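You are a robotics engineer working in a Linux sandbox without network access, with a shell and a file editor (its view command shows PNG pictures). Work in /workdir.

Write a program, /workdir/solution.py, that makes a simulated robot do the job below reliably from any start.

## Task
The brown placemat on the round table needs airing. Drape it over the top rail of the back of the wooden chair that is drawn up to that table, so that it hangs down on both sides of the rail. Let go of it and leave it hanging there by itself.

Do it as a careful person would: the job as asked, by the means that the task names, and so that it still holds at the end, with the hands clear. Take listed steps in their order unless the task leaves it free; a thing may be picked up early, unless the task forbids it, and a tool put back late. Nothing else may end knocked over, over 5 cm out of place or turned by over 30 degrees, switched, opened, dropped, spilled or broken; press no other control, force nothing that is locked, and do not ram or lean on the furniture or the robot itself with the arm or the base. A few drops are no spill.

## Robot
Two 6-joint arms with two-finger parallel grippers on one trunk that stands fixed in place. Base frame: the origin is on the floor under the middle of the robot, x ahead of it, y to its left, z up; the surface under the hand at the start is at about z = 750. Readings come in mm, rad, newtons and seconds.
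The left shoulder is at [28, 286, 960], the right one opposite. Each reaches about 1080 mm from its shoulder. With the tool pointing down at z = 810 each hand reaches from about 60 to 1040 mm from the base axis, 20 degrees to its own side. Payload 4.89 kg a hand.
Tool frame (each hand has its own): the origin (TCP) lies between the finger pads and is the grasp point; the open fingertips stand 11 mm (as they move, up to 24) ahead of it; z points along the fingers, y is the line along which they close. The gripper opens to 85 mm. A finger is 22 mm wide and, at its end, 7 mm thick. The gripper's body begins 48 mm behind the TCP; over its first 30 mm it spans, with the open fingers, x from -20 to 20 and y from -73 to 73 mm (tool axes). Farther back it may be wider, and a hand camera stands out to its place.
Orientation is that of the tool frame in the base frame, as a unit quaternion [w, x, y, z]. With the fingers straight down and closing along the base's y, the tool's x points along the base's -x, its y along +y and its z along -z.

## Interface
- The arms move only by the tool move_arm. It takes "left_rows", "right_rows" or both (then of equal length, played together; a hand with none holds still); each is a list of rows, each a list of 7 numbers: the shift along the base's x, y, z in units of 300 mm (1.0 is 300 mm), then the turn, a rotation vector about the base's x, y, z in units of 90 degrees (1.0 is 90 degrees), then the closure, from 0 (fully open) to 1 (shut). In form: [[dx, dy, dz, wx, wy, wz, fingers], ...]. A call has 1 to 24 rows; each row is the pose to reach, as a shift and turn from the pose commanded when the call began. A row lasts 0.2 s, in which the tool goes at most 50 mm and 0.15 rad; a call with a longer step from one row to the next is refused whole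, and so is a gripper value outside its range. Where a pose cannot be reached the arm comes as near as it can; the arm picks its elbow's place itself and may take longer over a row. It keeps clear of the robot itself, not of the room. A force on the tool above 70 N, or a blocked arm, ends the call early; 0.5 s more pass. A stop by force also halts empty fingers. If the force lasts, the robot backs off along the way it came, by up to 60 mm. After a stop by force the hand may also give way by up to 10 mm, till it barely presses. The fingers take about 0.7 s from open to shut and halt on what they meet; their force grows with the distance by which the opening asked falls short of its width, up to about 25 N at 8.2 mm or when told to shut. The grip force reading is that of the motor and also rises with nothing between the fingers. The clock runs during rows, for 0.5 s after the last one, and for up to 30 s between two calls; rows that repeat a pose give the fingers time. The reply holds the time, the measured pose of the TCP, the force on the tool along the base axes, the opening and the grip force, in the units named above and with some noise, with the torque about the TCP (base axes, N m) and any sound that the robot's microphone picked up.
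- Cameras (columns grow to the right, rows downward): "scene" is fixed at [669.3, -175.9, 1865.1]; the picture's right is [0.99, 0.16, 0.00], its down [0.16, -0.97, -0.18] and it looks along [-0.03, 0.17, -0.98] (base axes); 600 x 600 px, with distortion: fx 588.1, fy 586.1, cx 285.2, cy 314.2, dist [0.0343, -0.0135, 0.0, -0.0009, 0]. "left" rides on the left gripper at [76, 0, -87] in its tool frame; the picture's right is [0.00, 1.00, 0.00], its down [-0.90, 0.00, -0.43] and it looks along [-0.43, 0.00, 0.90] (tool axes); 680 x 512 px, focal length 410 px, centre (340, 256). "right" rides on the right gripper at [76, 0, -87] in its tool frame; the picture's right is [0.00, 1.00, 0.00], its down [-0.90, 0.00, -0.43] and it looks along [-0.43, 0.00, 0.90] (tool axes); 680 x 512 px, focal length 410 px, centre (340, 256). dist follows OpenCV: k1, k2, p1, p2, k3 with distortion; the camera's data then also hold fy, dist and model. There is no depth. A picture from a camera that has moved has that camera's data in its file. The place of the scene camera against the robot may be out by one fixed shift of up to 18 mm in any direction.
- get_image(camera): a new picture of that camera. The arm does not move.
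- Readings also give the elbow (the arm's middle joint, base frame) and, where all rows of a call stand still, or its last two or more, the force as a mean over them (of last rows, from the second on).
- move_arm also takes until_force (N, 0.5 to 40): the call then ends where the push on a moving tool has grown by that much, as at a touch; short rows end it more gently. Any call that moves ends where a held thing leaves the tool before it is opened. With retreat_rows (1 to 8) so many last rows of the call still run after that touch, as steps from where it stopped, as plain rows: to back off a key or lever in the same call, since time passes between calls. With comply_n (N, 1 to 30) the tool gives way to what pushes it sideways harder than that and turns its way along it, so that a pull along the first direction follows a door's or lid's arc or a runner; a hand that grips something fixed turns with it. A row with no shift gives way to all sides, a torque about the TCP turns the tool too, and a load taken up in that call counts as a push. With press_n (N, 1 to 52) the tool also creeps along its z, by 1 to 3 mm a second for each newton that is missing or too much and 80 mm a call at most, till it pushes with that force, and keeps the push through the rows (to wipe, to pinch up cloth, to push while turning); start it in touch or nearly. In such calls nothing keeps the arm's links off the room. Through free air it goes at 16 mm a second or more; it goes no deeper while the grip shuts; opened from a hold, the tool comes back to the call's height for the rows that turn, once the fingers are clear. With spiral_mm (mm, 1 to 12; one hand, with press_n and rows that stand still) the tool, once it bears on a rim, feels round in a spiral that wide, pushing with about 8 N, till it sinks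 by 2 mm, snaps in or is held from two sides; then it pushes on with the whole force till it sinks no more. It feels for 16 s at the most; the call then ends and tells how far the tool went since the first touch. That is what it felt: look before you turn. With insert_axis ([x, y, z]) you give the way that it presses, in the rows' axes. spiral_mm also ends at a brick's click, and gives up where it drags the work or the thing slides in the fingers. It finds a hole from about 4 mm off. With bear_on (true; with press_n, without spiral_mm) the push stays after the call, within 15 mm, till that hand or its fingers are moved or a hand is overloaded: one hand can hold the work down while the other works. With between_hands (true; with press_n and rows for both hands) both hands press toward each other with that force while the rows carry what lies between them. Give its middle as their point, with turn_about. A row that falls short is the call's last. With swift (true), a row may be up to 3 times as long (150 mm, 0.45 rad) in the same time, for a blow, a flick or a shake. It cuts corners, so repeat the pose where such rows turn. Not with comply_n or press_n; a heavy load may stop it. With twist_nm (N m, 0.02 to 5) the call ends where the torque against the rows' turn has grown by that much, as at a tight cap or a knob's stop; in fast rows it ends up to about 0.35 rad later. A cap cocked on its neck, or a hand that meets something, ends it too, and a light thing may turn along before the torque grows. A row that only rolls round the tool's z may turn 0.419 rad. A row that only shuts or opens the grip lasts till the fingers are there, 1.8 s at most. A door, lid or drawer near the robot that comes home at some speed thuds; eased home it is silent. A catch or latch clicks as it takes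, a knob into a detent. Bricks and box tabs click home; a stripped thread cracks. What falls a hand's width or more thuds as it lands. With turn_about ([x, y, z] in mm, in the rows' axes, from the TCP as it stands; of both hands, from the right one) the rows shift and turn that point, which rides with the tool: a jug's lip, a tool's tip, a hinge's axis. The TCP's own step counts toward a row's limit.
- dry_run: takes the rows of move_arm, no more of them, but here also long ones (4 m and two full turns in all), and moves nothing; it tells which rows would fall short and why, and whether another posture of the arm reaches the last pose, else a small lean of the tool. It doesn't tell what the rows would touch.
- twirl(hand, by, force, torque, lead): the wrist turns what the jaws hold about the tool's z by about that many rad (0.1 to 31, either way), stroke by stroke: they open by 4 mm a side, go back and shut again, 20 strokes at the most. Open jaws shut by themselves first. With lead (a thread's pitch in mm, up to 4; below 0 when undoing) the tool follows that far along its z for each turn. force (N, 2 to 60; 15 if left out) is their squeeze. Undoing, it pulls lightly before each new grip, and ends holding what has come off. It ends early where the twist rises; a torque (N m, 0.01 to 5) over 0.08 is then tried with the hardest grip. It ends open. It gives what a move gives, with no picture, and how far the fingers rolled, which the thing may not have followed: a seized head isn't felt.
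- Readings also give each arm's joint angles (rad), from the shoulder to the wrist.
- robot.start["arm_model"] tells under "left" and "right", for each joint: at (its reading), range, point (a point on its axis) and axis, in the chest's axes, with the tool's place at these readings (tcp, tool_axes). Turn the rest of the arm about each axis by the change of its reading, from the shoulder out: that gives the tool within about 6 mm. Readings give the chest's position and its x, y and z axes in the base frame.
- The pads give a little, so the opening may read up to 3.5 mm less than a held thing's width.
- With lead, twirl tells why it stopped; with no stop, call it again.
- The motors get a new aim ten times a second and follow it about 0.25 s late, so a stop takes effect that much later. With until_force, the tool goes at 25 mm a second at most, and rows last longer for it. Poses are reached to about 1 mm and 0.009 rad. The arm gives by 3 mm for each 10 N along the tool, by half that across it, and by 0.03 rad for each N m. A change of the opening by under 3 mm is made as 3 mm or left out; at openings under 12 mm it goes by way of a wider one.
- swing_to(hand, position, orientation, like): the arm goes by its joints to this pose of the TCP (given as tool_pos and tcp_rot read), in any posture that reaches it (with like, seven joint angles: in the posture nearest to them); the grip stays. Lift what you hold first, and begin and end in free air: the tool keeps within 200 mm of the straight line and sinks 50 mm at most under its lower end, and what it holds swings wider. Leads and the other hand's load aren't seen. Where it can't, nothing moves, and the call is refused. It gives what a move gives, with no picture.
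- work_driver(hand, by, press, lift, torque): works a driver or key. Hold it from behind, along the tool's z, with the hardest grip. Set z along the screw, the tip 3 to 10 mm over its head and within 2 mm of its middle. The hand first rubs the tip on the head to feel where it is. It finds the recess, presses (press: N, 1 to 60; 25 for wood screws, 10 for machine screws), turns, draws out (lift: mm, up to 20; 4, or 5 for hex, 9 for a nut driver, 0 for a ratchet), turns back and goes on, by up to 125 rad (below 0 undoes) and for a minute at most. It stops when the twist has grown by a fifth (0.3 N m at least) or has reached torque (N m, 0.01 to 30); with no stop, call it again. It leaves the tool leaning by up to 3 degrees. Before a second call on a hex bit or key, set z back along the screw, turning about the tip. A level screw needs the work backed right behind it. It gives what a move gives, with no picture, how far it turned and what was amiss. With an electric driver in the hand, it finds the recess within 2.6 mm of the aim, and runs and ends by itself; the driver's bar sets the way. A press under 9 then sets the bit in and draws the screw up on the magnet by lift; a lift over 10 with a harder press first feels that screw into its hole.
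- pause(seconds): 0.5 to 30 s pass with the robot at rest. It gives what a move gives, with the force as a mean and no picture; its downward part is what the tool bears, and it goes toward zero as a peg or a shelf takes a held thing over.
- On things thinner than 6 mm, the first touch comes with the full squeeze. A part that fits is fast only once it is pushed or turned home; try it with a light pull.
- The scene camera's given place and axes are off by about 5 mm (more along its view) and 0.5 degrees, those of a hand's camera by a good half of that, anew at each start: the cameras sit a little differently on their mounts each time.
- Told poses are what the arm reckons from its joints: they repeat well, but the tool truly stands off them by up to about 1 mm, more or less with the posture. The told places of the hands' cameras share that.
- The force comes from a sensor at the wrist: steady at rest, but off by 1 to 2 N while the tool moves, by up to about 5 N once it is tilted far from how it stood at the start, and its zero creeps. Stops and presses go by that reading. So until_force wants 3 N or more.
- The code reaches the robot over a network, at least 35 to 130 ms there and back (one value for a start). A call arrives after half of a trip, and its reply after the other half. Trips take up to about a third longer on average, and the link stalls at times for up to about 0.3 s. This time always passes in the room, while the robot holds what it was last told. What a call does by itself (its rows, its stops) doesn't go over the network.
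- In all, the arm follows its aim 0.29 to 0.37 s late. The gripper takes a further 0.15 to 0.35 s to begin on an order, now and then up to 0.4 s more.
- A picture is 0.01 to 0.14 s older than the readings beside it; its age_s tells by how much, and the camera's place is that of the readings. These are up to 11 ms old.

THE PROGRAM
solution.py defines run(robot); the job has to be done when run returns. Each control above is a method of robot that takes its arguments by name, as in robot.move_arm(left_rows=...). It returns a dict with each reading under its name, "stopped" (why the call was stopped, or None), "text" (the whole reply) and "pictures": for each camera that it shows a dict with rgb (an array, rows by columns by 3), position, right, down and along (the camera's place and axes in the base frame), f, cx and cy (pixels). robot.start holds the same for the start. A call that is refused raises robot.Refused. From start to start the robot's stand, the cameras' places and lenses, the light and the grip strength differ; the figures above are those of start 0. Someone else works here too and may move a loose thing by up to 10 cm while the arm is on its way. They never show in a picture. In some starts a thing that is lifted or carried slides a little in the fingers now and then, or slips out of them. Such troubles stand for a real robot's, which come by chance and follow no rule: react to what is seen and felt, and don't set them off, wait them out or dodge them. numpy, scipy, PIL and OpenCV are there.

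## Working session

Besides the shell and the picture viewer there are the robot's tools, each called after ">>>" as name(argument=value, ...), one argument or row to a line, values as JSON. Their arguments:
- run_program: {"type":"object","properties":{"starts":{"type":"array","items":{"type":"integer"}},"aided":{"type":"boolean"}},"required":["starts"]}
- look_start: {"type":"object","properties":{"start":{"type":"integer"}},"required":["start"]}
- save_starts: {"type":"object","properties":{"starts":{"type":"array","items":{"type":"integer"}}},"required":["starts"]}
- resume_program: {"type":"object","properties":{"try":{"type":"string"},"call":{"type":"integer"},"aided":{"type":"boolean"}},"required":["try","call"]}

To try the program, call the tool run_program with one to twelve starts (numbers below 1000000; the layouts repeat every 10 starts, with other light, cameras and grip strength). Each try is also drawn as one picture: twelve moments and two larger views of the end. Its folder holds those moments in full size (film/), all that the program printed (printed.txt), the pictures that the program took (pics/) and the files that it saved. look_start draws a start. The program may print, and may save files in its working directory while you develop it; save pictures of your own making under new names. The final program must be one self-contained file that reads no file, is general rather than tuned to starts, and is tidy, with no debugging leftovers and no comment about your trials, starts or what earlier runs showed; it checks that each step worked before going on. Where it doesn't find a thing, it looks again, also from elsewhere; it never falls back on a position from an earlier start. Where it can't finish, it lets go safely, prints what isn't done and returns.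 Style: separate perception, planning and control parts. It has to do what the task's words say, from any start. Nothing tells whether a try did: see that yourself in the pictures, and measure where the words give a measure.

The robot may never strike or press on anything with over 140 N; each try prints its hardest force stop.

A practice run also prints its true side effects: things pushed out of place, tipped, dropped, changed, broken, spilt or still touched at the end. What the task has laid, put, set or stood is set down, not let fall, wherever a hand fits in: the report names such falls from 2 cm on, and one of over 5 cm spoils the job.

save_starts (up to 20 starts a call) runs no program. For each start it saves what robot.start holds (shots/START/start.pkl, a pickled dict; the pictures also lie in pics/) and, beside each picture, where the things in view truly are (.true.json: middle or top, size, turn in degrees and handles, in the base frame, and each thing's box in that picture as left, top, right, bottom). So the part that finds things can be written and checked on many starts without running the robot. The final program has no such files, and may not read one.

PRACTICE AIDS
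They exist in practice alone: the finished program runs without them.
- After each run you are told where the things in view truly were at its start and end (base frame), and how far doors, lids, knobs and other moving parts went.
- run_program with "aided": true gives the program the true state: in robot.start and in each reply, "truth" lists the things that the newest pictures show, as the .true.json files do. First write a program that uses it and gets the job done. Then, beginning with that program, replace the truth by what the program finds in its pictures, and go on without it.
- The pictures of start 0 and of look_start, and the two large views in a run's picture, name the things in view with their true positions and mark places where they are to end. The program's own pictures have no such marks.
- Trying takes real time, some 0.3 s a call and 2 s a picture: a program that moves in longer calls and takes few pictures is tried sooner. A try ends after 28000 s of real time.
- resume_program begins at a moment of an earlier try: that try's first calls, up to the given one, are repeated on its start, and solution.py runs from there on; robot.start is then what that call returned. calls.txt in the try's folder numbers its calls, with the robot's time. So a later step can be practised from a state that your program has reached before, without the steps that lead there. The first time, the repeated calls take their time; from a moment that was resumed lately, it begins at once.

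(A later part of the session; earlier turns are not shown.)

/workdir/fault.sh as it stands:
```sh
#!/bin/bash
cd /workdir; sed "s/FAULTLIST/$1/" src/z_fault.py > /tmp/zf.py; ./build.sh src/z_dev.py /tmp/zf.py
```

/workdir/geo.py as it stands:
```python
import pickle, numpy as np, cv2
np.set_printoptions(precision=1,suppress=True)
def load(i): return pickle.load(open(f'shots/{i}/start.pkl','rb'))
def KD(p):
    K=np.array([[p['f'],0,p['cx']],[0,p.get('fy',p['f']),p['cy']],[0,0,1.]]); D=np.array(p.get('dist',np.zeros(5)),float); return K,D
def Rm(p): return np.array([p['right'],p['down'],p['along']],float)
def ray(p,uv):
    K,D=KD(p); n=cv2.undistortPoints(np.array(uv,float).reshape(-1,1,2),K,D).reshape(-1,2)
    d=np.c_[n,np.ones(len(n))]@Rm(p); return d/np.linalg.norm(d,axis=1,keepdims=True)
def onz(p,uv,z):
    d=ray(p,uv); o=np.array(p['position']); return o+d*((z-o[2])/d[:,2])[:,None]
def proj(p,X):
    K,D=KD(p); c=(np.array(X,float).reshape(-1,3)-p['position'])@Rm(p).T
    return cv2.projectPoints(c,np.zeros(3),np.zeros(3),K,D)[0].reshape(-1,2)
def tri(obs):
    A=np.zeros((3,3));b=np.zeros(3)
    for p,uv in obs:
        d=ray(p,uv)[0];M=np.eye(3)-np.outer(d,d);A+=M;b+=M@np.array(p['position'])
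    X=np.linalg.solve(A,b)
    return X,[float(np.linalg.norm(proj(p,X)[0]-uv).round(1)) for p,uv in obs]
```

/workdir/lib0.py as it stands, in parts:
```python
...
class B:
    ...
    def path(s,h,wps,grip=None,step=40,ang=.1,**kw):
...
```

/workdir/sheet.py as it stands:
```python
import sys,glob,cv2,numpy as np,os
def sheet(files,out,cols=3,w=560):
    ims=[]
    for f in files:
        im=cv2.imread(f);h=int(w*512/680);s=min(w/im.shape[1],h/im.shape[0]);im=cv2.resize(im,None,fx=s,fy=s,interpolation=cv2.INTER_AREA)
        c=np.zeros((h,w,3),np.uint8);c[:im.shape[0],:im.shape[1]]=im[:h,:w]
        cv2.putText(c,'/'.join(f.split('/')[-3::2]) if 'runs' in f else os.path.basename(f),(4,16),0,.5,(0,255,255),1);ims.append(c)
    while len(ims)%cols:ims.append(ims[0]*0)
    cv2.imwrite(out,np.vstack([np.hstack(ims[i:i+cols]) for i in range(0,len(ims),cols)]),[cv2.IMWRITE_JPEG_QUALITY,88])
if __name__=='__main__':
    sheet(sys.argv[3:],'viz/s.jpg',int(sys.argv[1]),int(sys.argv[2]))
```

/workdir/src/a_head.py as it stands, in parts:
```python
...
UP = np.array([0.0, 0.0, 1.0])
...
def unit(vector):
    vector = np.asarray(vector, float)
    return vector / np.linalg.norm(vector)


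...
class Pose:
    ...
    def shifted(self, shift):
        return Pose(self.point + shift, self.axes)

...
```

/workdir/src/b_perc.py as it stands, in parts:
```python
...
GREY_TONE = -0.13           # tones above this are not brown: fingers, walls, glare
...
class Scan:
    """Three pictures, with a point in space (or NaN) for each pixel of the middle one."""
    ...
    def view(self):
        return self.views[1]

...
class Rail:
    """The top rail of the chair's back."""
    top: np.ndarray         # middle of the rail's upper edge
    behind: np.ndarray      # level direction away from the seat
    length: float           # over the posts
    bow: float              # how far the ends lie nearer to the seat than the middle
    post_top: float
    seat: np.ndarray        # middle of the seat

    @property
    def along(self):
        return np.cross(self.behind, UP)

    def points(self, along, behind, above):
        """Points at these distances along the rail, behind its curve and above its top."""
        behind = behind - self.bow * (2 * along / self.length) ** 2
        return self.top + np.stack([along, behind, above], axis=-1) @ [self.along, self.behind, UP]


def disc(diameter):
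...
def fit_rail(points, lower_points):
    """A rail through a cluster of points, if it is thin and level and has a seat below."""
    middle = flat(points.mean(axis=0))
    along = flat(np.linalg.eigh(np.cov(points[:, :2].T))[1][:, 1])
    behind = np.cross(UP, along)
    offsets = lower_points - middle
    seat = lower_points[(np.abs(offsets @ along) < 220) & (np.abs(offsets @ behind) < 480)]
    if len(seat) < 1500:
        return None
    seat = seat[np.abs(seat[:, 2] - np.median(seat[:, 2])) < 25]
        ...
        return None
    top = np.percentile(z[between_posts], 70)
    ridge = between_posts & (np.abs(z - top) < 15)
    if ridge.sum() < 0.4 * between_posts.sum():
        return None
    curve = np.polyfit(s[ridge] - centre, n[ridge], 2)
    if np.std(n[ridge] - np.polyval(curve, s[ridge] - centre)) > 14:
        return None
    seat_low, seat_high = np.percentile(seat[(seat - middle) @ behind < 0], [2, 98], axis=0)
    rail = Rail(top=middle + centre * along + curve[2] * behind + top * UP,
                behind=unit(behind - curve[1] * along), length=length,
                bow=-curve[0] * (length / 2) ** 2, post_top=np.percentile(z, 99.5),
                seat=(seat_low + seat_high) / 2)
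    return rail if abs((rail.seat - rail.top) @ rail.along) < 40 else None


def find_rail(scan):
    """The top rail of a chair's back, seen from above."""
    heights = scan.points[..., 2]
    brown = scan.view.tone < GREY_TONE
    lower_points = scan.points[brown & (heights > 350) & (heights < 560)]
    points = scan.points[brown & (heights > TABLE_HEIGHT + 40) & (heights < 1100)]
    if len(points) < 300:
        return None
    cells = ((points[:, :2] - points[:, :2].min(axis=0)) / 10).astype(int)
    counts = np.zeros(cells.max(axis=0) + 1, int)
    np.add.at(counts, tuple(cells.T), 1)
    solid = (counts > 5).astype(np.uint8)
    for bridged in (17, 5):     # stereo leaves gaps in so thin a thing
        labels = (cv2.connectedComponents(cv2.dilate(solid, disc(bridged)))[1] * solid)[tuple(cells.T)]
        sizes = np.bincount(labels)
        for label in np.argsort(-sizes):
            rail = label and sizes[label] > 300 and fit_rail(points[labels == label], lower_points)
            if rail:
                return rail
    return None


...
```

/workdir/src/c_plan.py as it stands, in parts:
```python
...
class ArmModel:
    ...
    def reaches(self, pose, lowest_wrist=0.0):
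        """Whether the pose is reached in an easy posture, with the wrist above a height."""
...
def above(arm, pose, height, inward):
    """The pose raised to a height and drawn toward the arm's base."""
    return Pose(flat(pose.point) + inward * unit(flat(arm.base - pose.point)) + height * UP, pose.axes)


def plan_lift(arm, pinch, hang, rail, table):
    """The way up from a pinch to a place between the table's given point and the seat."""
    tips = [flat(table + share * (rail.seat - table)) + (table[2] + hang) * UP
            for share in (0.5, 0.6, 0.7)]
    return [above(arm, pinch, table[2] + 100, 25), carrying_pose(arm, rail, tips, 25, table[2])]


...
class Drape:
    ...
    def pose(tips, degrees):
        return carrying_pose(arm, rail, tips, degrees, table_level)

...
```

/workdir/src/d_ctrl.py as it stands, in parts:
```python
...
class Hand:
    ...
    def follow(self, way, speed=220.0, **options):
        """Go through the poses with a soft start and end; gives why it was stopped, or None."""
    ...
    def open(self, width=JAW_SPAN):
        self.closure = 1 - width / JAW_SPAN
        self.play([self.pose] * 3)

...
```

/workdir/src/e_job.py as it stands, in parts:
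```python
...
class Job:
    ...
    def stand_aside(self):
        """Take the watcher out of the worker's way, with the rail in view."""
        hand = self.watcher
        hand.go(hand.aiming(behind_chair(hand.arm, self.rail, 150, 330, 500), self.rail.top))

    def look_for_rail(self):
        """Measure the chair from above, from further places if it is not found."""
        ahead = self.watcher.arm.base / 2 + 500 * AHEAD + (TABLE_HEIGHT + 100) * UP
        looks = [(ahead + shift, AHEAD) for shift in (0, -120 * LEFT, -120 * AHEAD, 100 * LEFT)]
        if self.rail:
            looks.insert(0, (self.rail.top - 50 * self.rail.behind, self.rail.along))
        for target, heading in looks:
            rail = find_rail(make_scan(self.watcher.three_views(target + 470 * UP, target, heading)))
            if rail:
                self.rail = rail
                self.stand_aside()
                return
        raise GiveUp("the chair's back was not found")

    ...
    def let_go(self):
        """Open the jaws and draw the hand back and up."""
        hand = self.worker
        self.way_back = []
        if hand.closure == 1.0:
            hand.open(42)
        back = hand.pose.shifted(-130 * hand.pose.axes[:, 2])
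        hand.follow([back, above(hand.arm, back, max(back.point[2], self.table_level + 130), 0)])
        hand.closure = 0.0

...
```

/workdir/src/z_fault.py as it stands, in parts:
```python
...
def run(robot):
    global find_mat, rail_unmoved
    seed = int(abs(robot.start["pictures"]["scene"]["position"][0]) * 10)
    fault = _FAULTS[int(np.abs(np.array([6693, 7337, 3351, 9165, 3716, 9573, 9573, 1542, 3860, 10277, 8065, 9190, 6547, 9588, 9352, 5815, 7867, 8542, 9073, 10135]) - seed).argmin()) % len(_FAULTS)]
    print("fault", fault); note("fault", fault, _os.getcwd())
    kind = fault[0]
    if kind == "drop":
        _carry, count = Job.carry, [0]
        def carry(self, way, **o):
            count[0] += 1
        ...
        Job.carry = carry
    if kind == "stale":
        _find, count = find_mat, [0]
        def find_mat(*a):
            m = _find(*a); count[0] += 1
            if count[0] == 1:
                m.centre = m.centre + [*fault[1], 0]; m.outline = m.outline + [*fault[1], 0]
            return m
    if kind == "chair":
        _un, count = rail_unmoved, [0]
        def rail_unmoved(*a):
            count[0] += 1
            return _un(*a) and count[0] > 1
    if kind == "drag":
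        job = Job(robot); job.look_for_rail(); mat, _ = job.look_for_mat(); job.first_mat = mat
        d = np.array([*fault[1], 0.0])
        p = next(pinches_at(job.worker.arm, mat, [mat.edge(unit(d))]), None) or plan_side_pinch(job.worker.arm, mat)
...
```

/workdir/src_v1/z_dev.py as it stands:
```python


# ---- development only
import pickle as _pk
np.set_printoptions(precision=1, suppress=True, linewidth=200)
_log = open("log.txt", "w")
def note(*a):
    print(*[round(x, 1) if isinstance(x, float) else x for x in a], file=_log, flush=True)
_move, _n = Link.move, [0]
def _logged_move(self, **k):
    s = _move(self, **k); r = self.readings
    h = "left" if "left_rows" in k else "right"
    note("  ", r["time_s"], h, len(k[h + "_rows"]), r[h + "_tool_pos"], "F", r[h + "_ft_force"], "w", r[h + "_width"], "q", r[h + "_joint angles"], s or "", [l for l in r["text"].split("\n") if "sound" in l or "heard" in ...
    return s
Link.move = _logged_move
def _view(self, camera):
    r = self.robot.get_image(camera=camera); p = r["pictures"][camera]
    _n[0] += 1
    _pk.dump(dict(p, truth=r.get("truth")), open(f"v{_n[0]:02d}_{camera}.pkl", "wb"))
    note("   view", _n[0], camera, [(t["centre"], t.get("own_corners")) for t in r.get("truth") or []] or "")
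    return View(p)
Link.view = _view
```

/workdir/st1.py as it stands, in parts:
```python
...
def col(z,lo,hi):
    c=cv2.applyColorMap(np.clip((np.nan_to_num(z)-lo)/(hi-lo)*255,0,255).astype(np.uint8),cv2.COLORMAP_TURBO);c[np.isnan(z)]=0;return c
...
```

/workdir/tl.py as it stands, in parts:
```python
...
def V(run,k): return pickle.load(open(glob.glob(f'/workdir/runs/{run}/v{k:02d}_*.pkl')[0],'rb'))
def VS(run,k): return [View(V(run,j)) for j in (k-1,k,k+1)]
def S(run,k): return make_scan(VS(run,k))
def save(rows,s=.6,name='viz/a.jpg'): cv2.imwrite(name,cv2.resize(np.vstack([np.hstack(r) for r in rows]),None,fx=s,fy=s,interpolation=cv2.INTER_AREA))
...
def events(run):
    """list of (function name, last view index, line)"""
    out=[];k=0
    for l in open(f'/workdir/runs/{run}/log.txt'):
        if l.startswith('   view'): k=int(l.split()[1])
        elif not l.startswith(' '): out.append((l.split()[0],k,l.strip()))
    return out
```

View /workdir/runs/015_start8/film.png

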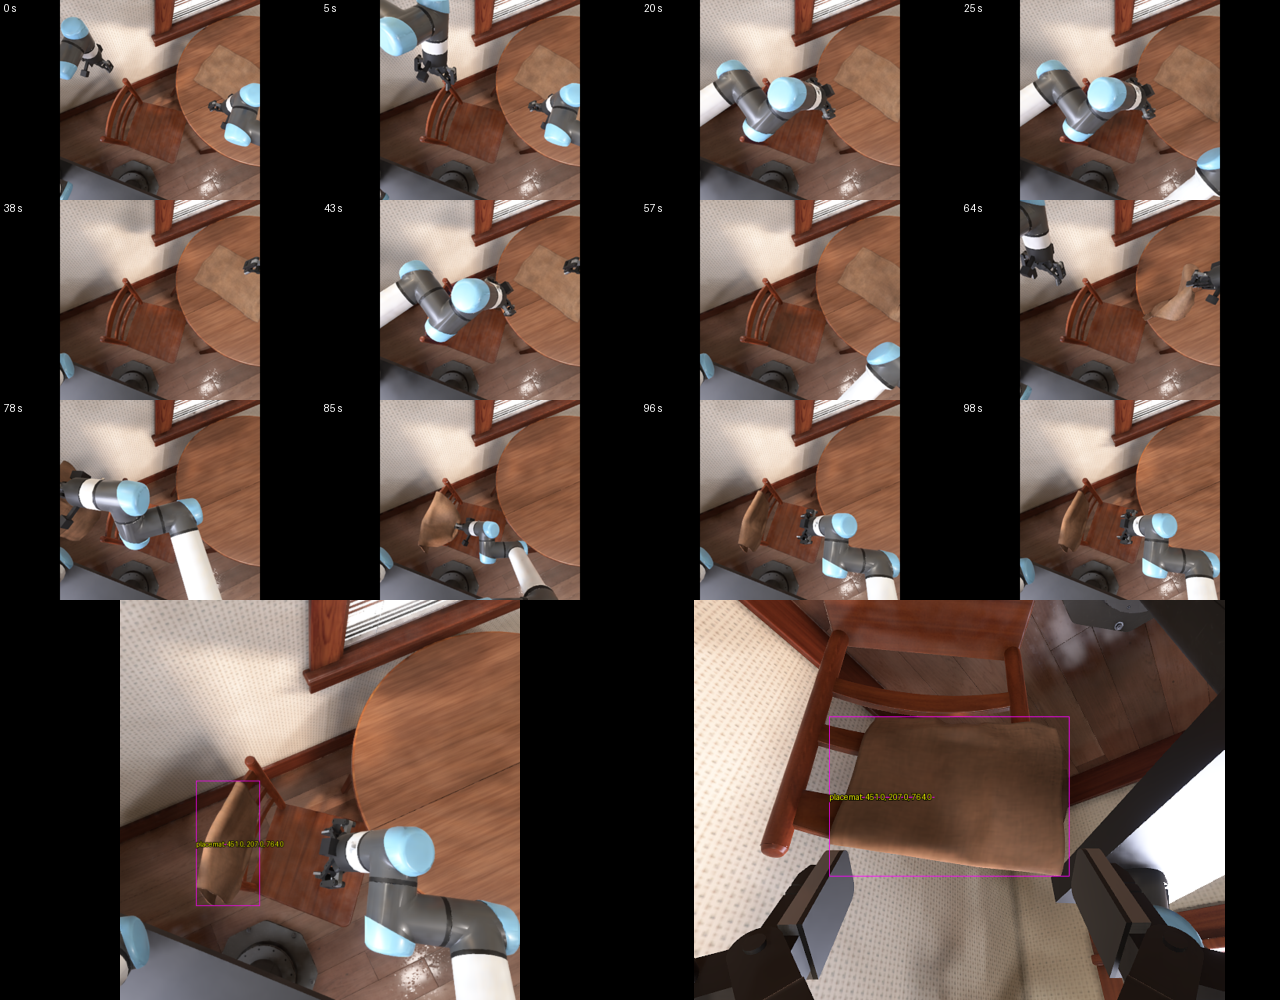

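View /workdir/runs/015_start7/film.png

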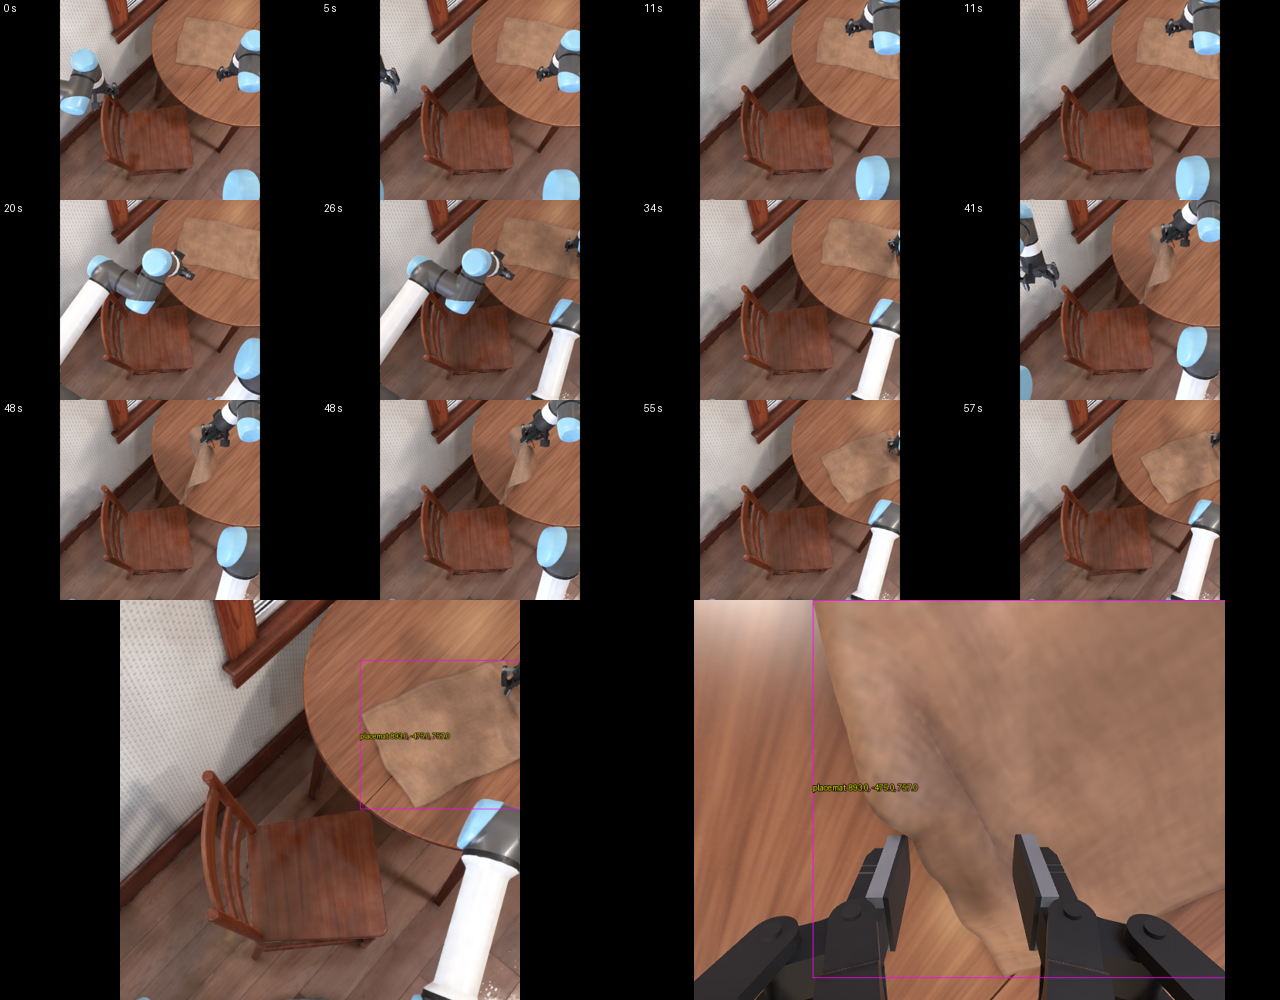

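```bash
cd /workdir && cat > t_r.py <<'EOF'
from tl import *
run,k=sys.argv[1],int(sys.argv[2])
sc=S(run,k); p=V(run,k); im=p['rgb'][...,::-1].copy()
h=sc.points[...,2]; sel=(sc.view.tone<GREY_TONE)&(h>790)&(h<1100)
im2=im.copy(); im2[sel]=(0,255,0)
pts=sc.points[sel]
top=np.zeros((512,680,3),np.uint8)
u=((pts[:,0]-200)).astype(int); v=(480-pts[:,1]).astype(int); ok=(u>=0)&(u<680)&(v>=0)&(v<512)
top[v[ok],u[ok]]=col(pts[ok,2][None],790,1000)[0]
save([[im,im2],[col(sc.view.tone,-.8,0),top]],1.0)
print(find_rail(sc))
EOF
python3 t_r.py 015_start8 13
```

```text
Rail(top=array([448.7, 223.4, 851.2]), behind=array([-0.2,  1. ,  0. ]), length=np.float64(482.5454249453142), bow=np.float64(46.252703617731036), post_top=np.float64(877.0327922244635), seat=array([518.4, -37.6, 443.3]))
```

View /workdir/viz/a.jpg

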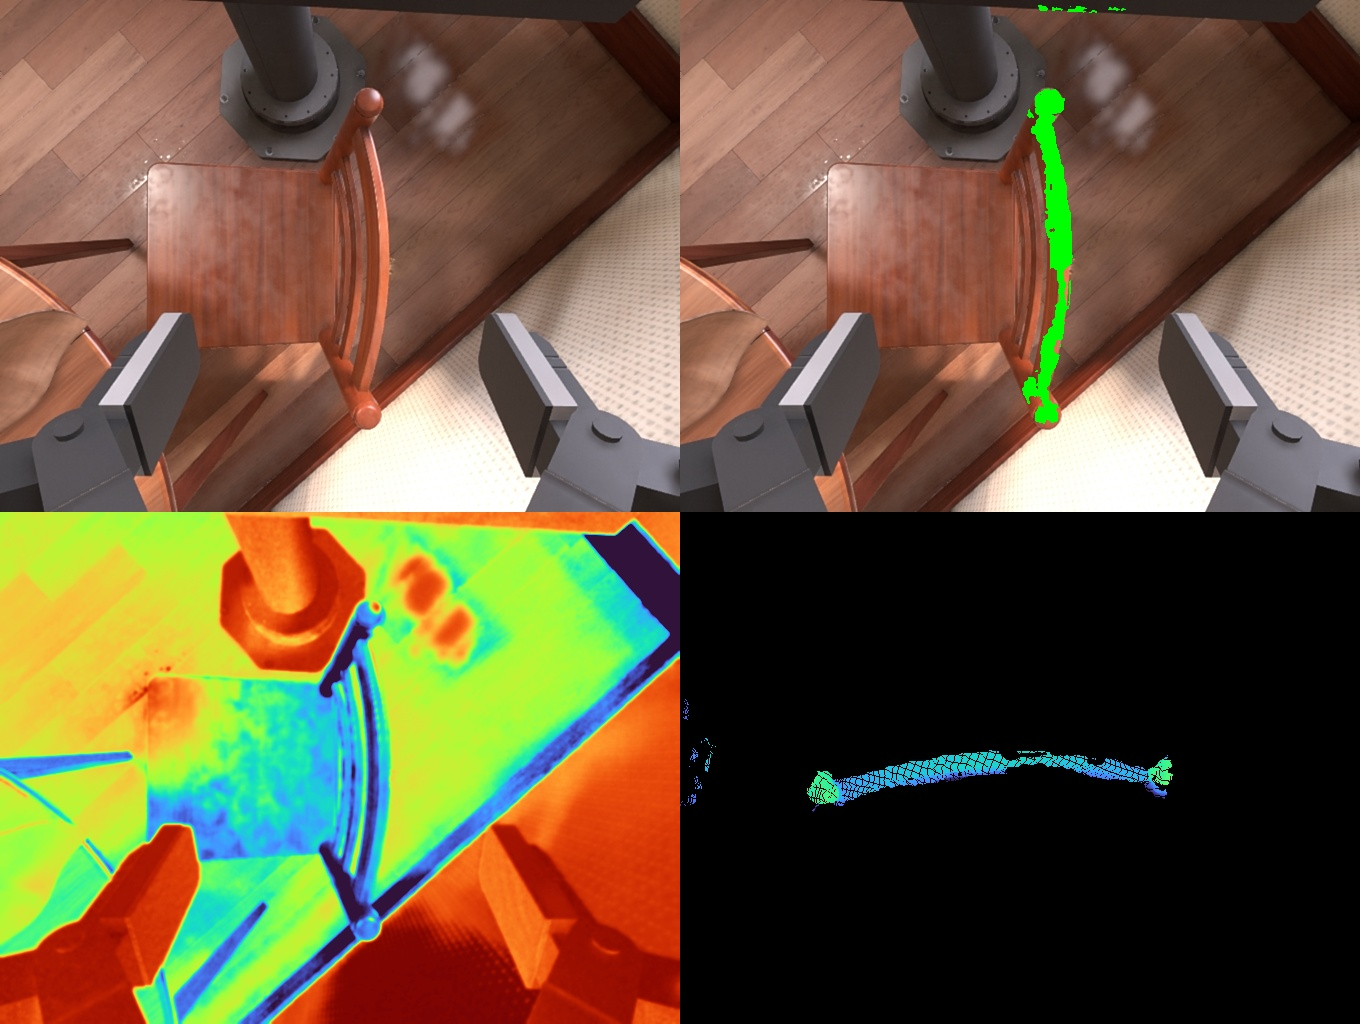

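```bash
cd /workdir && cat > t_rc.py <<'EOF'
# cache all recorded rail scans
from tl import *
import os
from multiprocessing import Pool
cv2.setNumThreads(1)
TRUE={0:(549,268),1:(549,196),2:(513,232)}
def layout(run):
    n=int(run.split('start')[1])%10
    return n%3
jobs=[]
for d in sorted(glob.glob('/workdir/runs/0*')):
    run=d.split('/')[-1]
    if int(run[:3])<8 or not os.path.exists(d+'/log.txt'): continue
    for f,k,l in events(run):
        if f=='find_rail': jobs.append((run,k-1))
def work(j):
    run,k=j; out=f'/tmp/rc/{run}_{k}.pkl'
    if not os.path.exists(out):
        sc=S(run,k); pickle.dump(sc.points.astype(np.float32),open(out,'wb'))
os.makedirs('/tmp/rc',exist_ok=True)
if __name__=='__main__':
    print(len(jobs),os.cpu_count())
    with Pool(min(8,os.cpu_count())) as p: p.map(work,jobs)
    pickle.dump(jobs,open('/tmp/rc/jobs.pk','wb'))
EOF
df -h /tmp | tail -1; time python3 t_rc.py
```

```text
/dev/vda        252G  5.2G   77G   7% /
182 2
real	1m8.411s
user	1m45.652s
sys	0m27.715s
```

```bash
cd /workdir && cat > t_r2.py <<'EOF'
from tl import *
TRUE={0:(549,268),1:(549,196),2:(513,232)}
def layout(run): return (int(run.split('start')[1])%10)%3
jobs=pickle.load(open('/tmp/rc/jobs.pk','rb'))
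def scan(run,k): return Scan(VS(run,k),pickle.load(open(f'/tmp/rc/{run}_{k}.pkl','rb')).astype(float))
if __name__=='__main__':
    rows=[];T=[]
    for run,k in jobs:
        sc=scan(run,k); t=np.array(TRUE[layout(run)]); r=find_rail(sc)
        h=sc.points[...,2]; sel=(sc.view.tone<GREY_TONE)&(h>790)&(h<1100)
        d=sc.points[...,:2]-t
        on=sel&(abs(d[...,0])<195)&(d[...,1]>-70)&(d[...,1]<30)
        stand=sel&(sc.points[...,0]<t[0]-215)
        tone=sc.view.tone
        T.append([on.sum(),*(np.percentile(tone[on],[50,90,99]) if on.any() else [0,0,0]),stand.sum(),(tone[stand]<-.2).sum(),(tone[stand]<-.26).sum(),(tone[stand]<-.32).sum()])
        if r is None: print(run,k,'NONE',on.sum()); continue
        e=r.top[:2]-t; ang=np.degrees(np.arctan2(-r.behind[0],r.behind[1]))
        rows.append([*e,r.top[2],r.length,ang,(r.seat-r.top)@r.along])
        if abs(e).max()>12 or abs(r.length-363)>20 or abs(ang-2.9)>2.5: print(run,k,np.array(rows[-1]),on.sum())
    rows=np.array(rows);print(len(rows),'\n',np.percentile(rows,[0,2,50,98,100],axis=0))
    np.set_printoptions(precision=2);print(np.percentile(np.array(T),[0,2,50,90,98,100],axis=0))
EOF
python3 t_r2.py
```

```text
015_start8 13 [-64.3  -8.6 851.2 482.5   8.8  28.9] 6114
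182 
 [[-64.3  -8.6 838.8 353.5   1.  -12.6]
 [ -6.5  -6.3 843.4 354.5   1.9 -11.4]
 [ -1.3  -1.2 850.  361.9   2.8  -5.4]
 [  4.1   2.4 859.3 368.6   3.7   1.7]
 [  5.1   3.2 860.3 482.5   8.8  28.9]]
[[4071.     -0.63   -0.43   -0.28    0.      0.      0.      0.  ]
 [4257.52   -0.6    -0.4    -0.26    0.      0.      0.      0.  ]
 [5662.     -0.52   -0.32   -0.19    0.      0.      0.      0.  ]
 [6520.8    -0.49   -0.26   -0.15    0.      0.      0.      0.  ]
 [6763.4    -0.46   -0.23   -0.14    0.      0.      0.      0.  ]
 [7328.     -0.44   -0.22   -0.14  199.    188.    133.     94.  ]]
```

```bash
cd /workdir && python3 - <<'EOF'
def edit(name, pairs):
    p=f'src/{name}.py'; s=open(p).read()
    for a,b in pairs:
        assert s.count(a)==1,(name,a,s.count(a))
        s=s.replace(a,b)
    open(p,'w').write(s)
edit('b_perc',[
("""        return np.cross(self.behind, UP)

""","""        return np.cross(self.behind, UP)

    @property
    def off_centre(self):
        \"\"\"How far the rail's middle lies to the side of the seat's; large in a bad fit.\"\"\"
        return abs((self.seat - self.top) @ self.along)

"""),
("    return rail if abs((rail.seat - rail.top) @ rail.along) < 40 else None\n","    return rail if rail.off_centre < 22 else None\n"),
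("""    for bridged in (17, 5):     # stereo leaves gaps in so thin a thing
""","""    fits = []
    for bridged in (5, 11, 17):     # stereo leaves gaps in so thin a thing
"""),
("""        sizes = np.bincount(labels)
        for label in np.argsort(-sizes):
            rail = label and sizes[label] > 300 and fit_rail(points[labels == label], lower_points)
            if rail:
                return rail
    return None
""","""        fits += [fit_rail(points[labels == label], lower_points)
                 for label, size in enumerate(np.bincount(labels)) if label and size > 300]
    return min(filter(None, fits), key=lambda rail: rail.off_centre, default=None)
"""),
])
edit('c_plan',[
("""def plan_lift(""",'''def plan_retreat(arm, pose, table_level):
    """Back along the fingers and up, drawn toward the arm's base as far as its reach demands."""
    back = pose.shifted(-130 * pose.axes[:, 2])
    heights = (back.point[2], max(back.point[2], table_level + 130))
    ways = [[above(arm, back, height, inward) for height in heights] for inward in (0, 30, 60)]
    return next((way for way in ways if arm.reaches(way[-1])), ways[-1])


def plan_lift('''),
])
edit('e_job',[
("""        back = hand.pose.shifted(-130 * hand.pose.axes[:, 2])
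        hand.follow([back, above(hand.arm, back, max(back.point[2], self.table_level + 130), 0)])
""","""        hand.follow(plan_retreat(hand.arm, hand.pose, self.table_level))
"""),
])
EOF
python3 t_r2.py; cat > t_r3.py <<'EOF'
# synthetic corruption: gaps in the rail and false blobs in line with it
from t_r2 import *
rng=np.random.default_rng(0); out=[]; none=0
for run,k in jobs[::2]:
    sc=scan(run,k); t=np.array(TRUE[layout(run)]); P=sc.points
    d=P[...,:2]-t; on=(P[...,2]>790)&(abs(d[...,0])<195)&(d[...,1]>-70)&(d[...,1]<30)
    g=rng.uniform(-130,130); w=rng.uniform(0,55); P[on&(abs(d[...,0]-g)<w)]=np.nan
    brown=np.argwhere((sc.view.tone<-.3)&(P[...,2]<200))[:rng.integers(50,400)]
    c=np.array([t[0]+rng.choice([-1,1])*rng.uniform(220,340),t[1]-rng.uniform(-10,60),rng.uniform(800,880)])
    P[tuple(brown.T)]=c+rng.normal(size=(len(brown),3))*[6,15,6]
    r=find_rail(sc)
    if r is None: none+=1; continue
    out.append([*(r.top[:2]-t),r.length])
out=np.array(out); print(none,len(out)); print(np.percentile(out,[0,5,50,95,100],axis=0))
EOF
python3 t_r3.py
```

```text
014_start68 2 [-72.8  -7.8 851.  226.2  11.3   7.3] 4071
182 
 [[-72.8  -7.8 838.8 226.2   1.  -12.6]
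 [ -6.5  -6.3 843.4 354.1   1.9 -11.4]
 [ -1.4  -1.3 850.  361.7   2.8  -5.4]
 [  4.1   2.4 859.3 368.5   3.7   1.7]
 [  5.1   3.2 860.3 369.1  11.3   8.3]]
[[4071.     -0.63   -0.43   -0.28    0.      0.      0.      0.  ]
 [4257.52   -0.6    -0.4    -0.26    0.      0.      0.      0.  ]
 [5662.     -0.52   -0.32   -0.19    0.      0.      0.      0.  ]
 [6520.8    -0.49   -0.26   -0.15    0.      0.      0.      0.  ]
 [6763.4    -0.46   -0.23   -0.14    0.      0.      0.      0.  ]
 [7328.     -0.44   -0.22   -0.14  199.    188.    133.     94.  ]]
24 67
[[-62.2  -9.7 244.3]
 [-48.6  -7.5 353.5]
 [ -2.4  -2.4 365.2]
 [ 33.6   2.4 453.7]
 [ 51.7   3.  464.6]]
```

```bash
cd /workdir && python3 - <<'EOF'
def edit(name, pairs):
    p=f'src/{name}.py'; s=open(p).read()
    for a,b in pairs:
        assert s.count(a)==1,(name,a,s.count(a))
        s=s.replace(a,b)
    open(p,'w').write(s)
edit('b_perc',[
("""    @property
    def off_centre(self):
        \"\"\"How far the rail's middle lies to the side of the seat's; large in a bad fit.\"\"\"
        return abs((self.seat - self.top) @ self.along)

""",""),
("""    seat: np.ndarray        # middle of the seat
""","""    seat: np.ndarray        # middle of the seat
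    misfit: float           # how far the ends lie from the seat's side edges
"""),
("""    seat_low, seat_high = np.percentile(seat[(seat - middle) @ behind < 0], [2, 98], axis=0)
    rail = Rail(top=middle + centre * along + curve[2] * behind + top * UP,
                behind=unit(behind - curve[1] * along), length=length,
                bow=-curve[0] * (length / 2) ** 2, post_top=np.percentile(z, 99.5),
                seat=(seat_low + seat_high) / 2)
    return rail if rail.off_centre < 22 else None
""","""    seat = seat[(seat - middle) @ behind < 0]
    misfit = np.abs(np.percentile((seat - middle) @ along, [1, 99]) - [first, last]).max()
    if misfit > 45:
        return None
    return Rail(top=middle + centre * along + curve[2] * behind + top * UP,
                behind=unit(behind - curve[1] * along), length=length,
                bow=-curve[0] * (length / 2) ** 2, post_top=np.percentile(z, 99.5),
                seat=np.percentile(seat, [2, 98], axis=0).mean(axis=0), misfit=misfit)
"""),
("key=lambda rail: rail.off_centre","key=lambda rail: rail.misfit"),
])
EOF
sed -i 's/(r.seat-r.top)@r.along\])/(r.seat-r.top)@r.along,r.misfit])/' t_r2.py; python3 t_r2.py | head -12; python3 t_r3.py
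```

```text
182 
 [[ -7.5  -7.3 838.8 353.5   1.  -12.6   0.1]
 [ -6.4  -6.2 843.4 354.5   1.9 -11.4   0.7]
 [ -1.3  -1.2 850.  361.8   2.8  -5.4   3.8]
 [  4.1   2.4 859.3 368.5   3.7   1.1  10.4]
 [  5.1   3.2 860.3 369.2   3.8   8.3  12.3]]
[[4071.     -0.63   -0.43   -0.28    0.      0.      0.      0.  ]
 [4257.52   -0.6    -0.4    -0.26    0.      0.      0.      0.  ]
 [5662.     -0.52   -0.32   -0.19    0.      0.      0.      0.  ]
 [6520.8    -0.49   -0.26   -0.15    0.      0.      0.      0.  ]
 [6763.4    -0.46   -0.23   -0.14    0.      0.      0.      0.  ]
 [7328.     -0.44   -0.22   -0.14  199.    188.    133.     94.  ]]
49 42
[[-23.3  -7.2 353.2]
 [ -6.7  -6.1 356.6]
 [ -1.6  -1.4 362.7]
 [  2.9   2.9 368.1]
 [ 22.3   3.  410.4]]
```

```bash
cd /workdir && python3 - <<'EOF'
def edit(name, pairs):
    p=f'src/{name}.py'; s=open(p).read()
    for a,b in pairs:
        assert s.count(a)==1,(name,a,s.count(a))
        s=s.replace(a,b)
    open(p,'w').write(s)
edit('b_perc',[("if misfit > 45:","if misfit > 30:"),
('"""A rail through a cluster of points, if it is thin and level and has a seat below."""','"""A rail through a cluster of points, if it is thin, level and as wide as a seat below."""')])
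edit('e_job',[
('"""Measure the chair from above, from further places if it is not found."""','"""Measure the chair from above, till it is found and the last two measurements agree."""'),
("""            if rail:
                self.rail = rail
                self.stand_aside()
                return
""","""            earlier, self.rail = self.rail, rail or self.rail
            if rail and (earlier is None or np.linalg.norm(rail.top - earlier.top) < 20):
                self.stand_aside()
                return
"""),
])
EOF
python3 t_r2.py | head -7; python3 t_r3.py
python3 - <<'EOF'
s=open('/workdir/src/z_fault.py').read()
s=s.replace("global find_mat, rail_unmoved","global find_mat, rail_unmoved, find_rail")
s=s.replace('''    if kind == "chair":''','''    if kind == "rail":
        _fr, count = find_rail, [0]
        def find_rail(*a):
            r = _fr(*a); count[0] += 1
            if count[0] in fault[1]:
                if fault[2] is None:
                    return None
                r.top = r.top + [*fault[2], 0]
            return r
    if kind == "chair":''')
open('/workdir/src/z_fault.py','w').write(s)
EOF
./fault.sh '[("rail",[2],(-60,-10)),("giveup",2),("rail",[1],(-60,-10)),("rail",[2,3],None),("drop",2,0.9),("rail",[1,2,3],None),("x",),("giveup",2),("stale",(-30,-70)),("drop",2,1.0)]'
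```

```text
182 
 [[ -7.5  -7.3 838.8 353.5   1.  -12.6   0.1]
 [ -6.4  -6.2 843.4 354.5   1.9 -11.4   0.7]
 [ -1.3  -1.2 850.  361.8   2.8  -5.4   3.8]
 [  4.1   2.4 859.3 368.5   3.7   1.1  10.4]
 [  5.1   3.2 860.3 369.2   3.8   8.3  12.3]]
[[4071.     -0.63   -0.43   -0.28    0.      0.      0.      0.  ]
51 40
[[ -8.2  -7.2 353.2]
 [ -6.6  -6.2 356.4]
 [ -1.6  -1.5 362.3]
 [  2.5   2.9 367.3]
 [  4.1   3.  368.1]]
```

>>> run_program(
  starts=[0,1,2,3,4,5,7,8,9],
  aided=true,
)

```text
start 0: the program ran to its end; ended at 95 s after 58 calls; force stops 0; side effects: none; picture: runs/016_start0/film.png
truly, at the start (base frame, mm): placemat middle [1011.0, -373.0, 752.0], its own corners [[788.0, -558.0, 753.0], [1091.0, -645.0, 755.0], [1222.0, -201.0, 756.0], [919.0, -114.0, 752.0]], 100% lying open
truly, at the end (base frame, mm): placemat middle [543.0, 252.0, 747.0], its own corners [[386.0, 177.0, 615.0], [690.0, 212.0, 608.0], [693.0, 297.0, 663.0], [392.0, 282.0, 656.0]], 19% lying open
fault ('rail', [2], (-60, -10))
The placemat hangs over the chair's top rail.

start 1: the program ran to its end; ended at 62 s after 31 calls; force stops 0; side effects: none; picture: runs/016_start1/film.png
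truly, at the start (base frame, mm): placemat middle [1011.0, -445.0, 752.0], its own corners [[787.0, -629.0, 753.0], [1091.0, -716.0, 755.0], [1221.0, -272.0, 756.0], [919.0, -185.0, 752.0]], 100% lying open
truly, at the end (base frame, mm): placemat middle [884.0, -482.0, 752.0], its own corners [[836.0, -765.0, 753.0], [1116.0, -641.0, 755.0], [935.0, -216.0, 755.0], [647.0, -343.0, 752.0]], 100% lying open
fault ('giveup', 2)
Not done: the placemat is not draped over the rail, since test.

start 2: the program ran to its end; ended at 81 s after 46 calls; force stops 0; side effects: none; picture: runs/016_start2/film.png
truly, at the start (base frame, mm): placemat middle [975.0, -409.0, 752.0], its own corners [[752.0, -594.0, 753.0], [1055.0, -680.0, 755.0], [1186.0, -237.0, 756.0], [883.0, -150.0, 752.0]], 100% lying open
truly, at the end (base frame, mm): placemat middle [515.0, 221.0, 749.0], its own corners [[367.0, 151.0, 627.0], [671.0, 174.0, 637.0], [658.0, 266.0, 640.0], [355.0, 248.0, 643.0]], 19% lying open
fault ('rail', [1], (-60, -10))
The placemat hangs over the chair's top rail.

start 3: the program ran to its end; ended at 96 s after 58 calls; force stops 0; side effects: none; picture: runs/016_start3/film.png
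truly, at the start (base frame, mm): placemat middle [1011.0, -373.0, 752.0], its own corners [[788.0, -558.0, 753.0], [1091.0, -645.0, 755.0], [1222.0, -201.0, 756.0], [919.0, -114.0, 752.0]], 100% lying open
truly, at the end (base frame, mm): placemat middle [551.0, 253.0, 748.0], its own corners [[403.0, 184.0, 608.0], [708.0, 206.0, 619.0], [697.0, 274.0, 660.0], [398.0, 284.0, 656.0]], 20% lying open
fault ('rail', [2, 3], None)
The placemat hangs over the chair's top rail.

start 4: the program ran to its end; ended at 307 s after 160 calls; force stops 0; side effects: none; picture: runs/016_start4/film.png
truly, at the start (base frame, mm): placemat middle [1011.0, -445.0, 752.0], its own corners [[787.0, -629.0, 753.0], [1091.0, -716.0, 755.0], [1221.0, -272.0, 756.0], [919.0, -185.0, 752.0]], 100% lying open
truly, at the end (base frame, mm): placemat middle [536.0, 180.0, 752.0], its own corners [[586.0, 247.0, 660.0], [590.0, 225.0, 745.0], [553.0, 135.0, 589.0], [671.0, 125.0, 676.0]], 17% lying open
fault ('drop', 2, 0.9)
Starting over: the placemat slipped out of the fingers.
Starting over: the placemat hangs doubled up.
Starting over: the placemat hangs doubled up.
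The placemat hangs over the chair's top rail.

start 5: the program ran to its end; ended at 24 s after 24 calls; force stops 0; side effects: none; picture: runs/016_start5/film.png
truly, at the start (base frame, mm): placemat middle [975.0, -409.0, 752.0], its own corners [[752.0, -594.0, 753.0], [1055.0, -680.0, 755.0], [1186.0, -237.0, 756.0], [883.0, -150.0, 752.0]], 100% lying open
truly, at the end (base frame, mm): placemat middle [975.0, -409.0, 752.0], its own corners [[752.0, -594.0, 753.0], [1055.0, -680.0, 755.0], [1186.0, -237.0, 756.0], [883.0, -150.0, 752.0]], 100% lying open
fault ('rail', [1, 2, 3], None)
Not done: the placemat is not draped over the rail, since the chair's back was not found.

start 7: the program ran to its end; ended at 56 s after 31 calls; force stops 0; side effects: none; picture: runs/016_start7/film.png
truly, at the start (base frame, mm): placemat middle [1011.0, -445.0, 752.0], its own corners [[787.0, -629.0, 753.0], [1091.0, -716.0, 755.0], [1221.0, -272.0, 756.0], [919.0, -185.0, 752.0]], 100% lying open
truly, at the end (base frame, mm): placemat middle [880.0, -501.0, 755.0], its own corners [[794.0, -629.0, 752.0], [1102.0, -674.0, 753.0], [940.0, -242.0, 755.0], [648.0, -361.0, 752.0]], 93% lying open
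fault ('giveup', 2)
Not done: the placemat is not draped over the rail, since test.

start 8: the program ran to its end; ended at 98 s after 52 calls; force stops 0; side effects: none; picture: runs/016_start8/film.png
truly, at the start (base frame, mm): placemat middle [976.0, -409.0, 752.0], its own corners [[752.0, -593.0, 753.0], [1056.0, -680.0, 755.0], [1186.0, -237.0, 756.0], [883.0, -149.0, 752.0]], 100% lying open
truly, at the end (base frame, mm): placemat middle [510.0, 219.0, 748.0], its own corners [[358.0, 147.0, 622.0], [665.0, 178.0, 627.0], [656.0, 249.0, 648.0], [356.0, 249.0, 645.0]], 19% lying open
fault ('stale', (-30, -70))
Starting over: the placemat is no longer where it was seen.
The placemat hangs over the chair's top rail.

start 9: the program ran to its end; ended at 308 s after 160 calls; force stops 0; side effects: none; picture: runs/016_start9/film.png
truly, at the start (base frame, mm): placemat middle [1011.0, -374.0, 752.0], its own corners [[787.0, -558.0, 753.0], [1091.0, -645.0, 755.0], [1221.0, -202.0, 756.0], [919.0, -114.0, 752.0]], 100% lying open
truly, at the end (base frame, mm): placemat middle [535.0, 255.0, 764.0], its own corners [[487.0, 298.0, 584.0], [711.0, 290.0, 721.0], [571.0, 192.0, 636.0], [371.0, 191.0, 835.0]], 24% lying open
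fault ('drop', 2, 1.0)
Starting over: the placemat slipped out of the fingers.
Starting over: the placemat hangs doubled up.
Starting over: the placemat hangs doubled up.
The placemat hangs over the chair's top rail.
```

```bash
cd /workdir && for s in 0 2 3 5; do echo "== $s"; python3 - <<EOF
from tl import *
for f,k,l in events('016_start$s'):
    if f=='find_rail': print(k-1,V('016_start$s',k-1)['position'],l[:110])
EOF
done; python3 sheet.py 4 400 $(python3 - <<'EOF'
import pickle,cv2,glob
for run,ks in (('016_start5',(2,5,8,11)),('016_start0',(9,12,15,18))):
    for k in ks:
        p=pickle.load(open(glob.glob(f'/workdir/runs/{run}/v{k:02d}_*.pkl')[0],'rb')); f=f'/tmp/{run}_{k}.png'; cv2.imwrite(f,p['rgb'][...,::-1]); print(f)
EOF
)
```

```text
== 0
2 [ 530.7  209.8 1321. ] find_rail [549.2 265.1 848.7] behind [-4.8 99.9  0. ] len 366 bow 33 post 876 seat [552.5   1.1 449.2]
9 [ 552.1  214.8 1318.5] find_rail [546.4 264.8 847.6] behind [-5.8 99.8  0. ] len 359 bow 29 post 877 seat [553.6  -0.2 445.2]
12 [ 530.4  210.1 1319.8] find_rail [549.5 265.4 848.5] behind [-5.7 99.8  0. ] len 363 bow 31 post 875 seat [553.7  -0.1 446.1]
15 [ 529.9   90.2 1319.5] find_rail None
18 [ 410.   210.1 1319.8] find_rail [544.6 264.9 848.5] behind [-3.4 99.9 -0. ] len 358 bow 29 post 876 seat [556.1   0.7 445.7]
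== 2
2 [ 530.2  209.8 1320.5] find_rail [512.6 234.1 853.5] behind [-4.9 99.9  0. ] len 368 bow 35 post 878 seat [518.  -35.  451.1]
9 [ 455.3  174.5 1323.8] find_rail [515.6 233.2 851.8] behind [ -3. 100.  -0.] len 368 bow 35 post 880 seat [520.3 -32.4 453.3]
12 [ 530.8  210.9 1320.4] find_rail [513.7 233.7 855. ] behind [-4.8 99.9 -0. ] len 370 bow 34 post 878 seat [517.9 -35.  450.9]
== 3
2 [ 530.4  210.9 1319.6] find_rail [552.4 266.6 849.9] behind [-4.3 99.9 -0. ] len 361 bow 32 post 879 seat [563.2   1.5 448.1]
9 [ 554.8  217.2 1319.6] find_rail [555.1 267.6 848.9] behind [-4.8 99.9  0. ] len 363 bow 30 post 878 seat [560.5   0.7 441.9]
12 [ 529.9  210.5 1320.1] find_rail [553.6 266.7 849.4] behind [-4.8 99.9  0. ] len 365 bow 30 post 877 seat [563.2  -0.2 441.1]
15 [ 530.5   90.6 1319.9] find_rail None
18 [ 410.2  210.3 1320. ] find_rail [548.8 265.3 850.8] behind [-3.3 99.9 -0. ] len 357 bow 25 post 874 seat [563.6   3.3 450.6]
== 5
2 [ 530.5  209.6 1319.3] find_rail [513.4 232.4 848.8] behind [-6.  99.8 -0. ] len 365 bow 28 post 877 seat [517.1 -34.8 441.9]
5 [ 530.    90.5 1319.7] find_rail None
8 [ 410.6  209.5 1319.4] find_rail [510.1 232.5 850.2] behind [-5.4 99.9  0. ] len 354 bow 32 post 877 seat [521.2 -34.4 446. ]
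11 [ 531.6  310.4 1319.9] find_rail None
```

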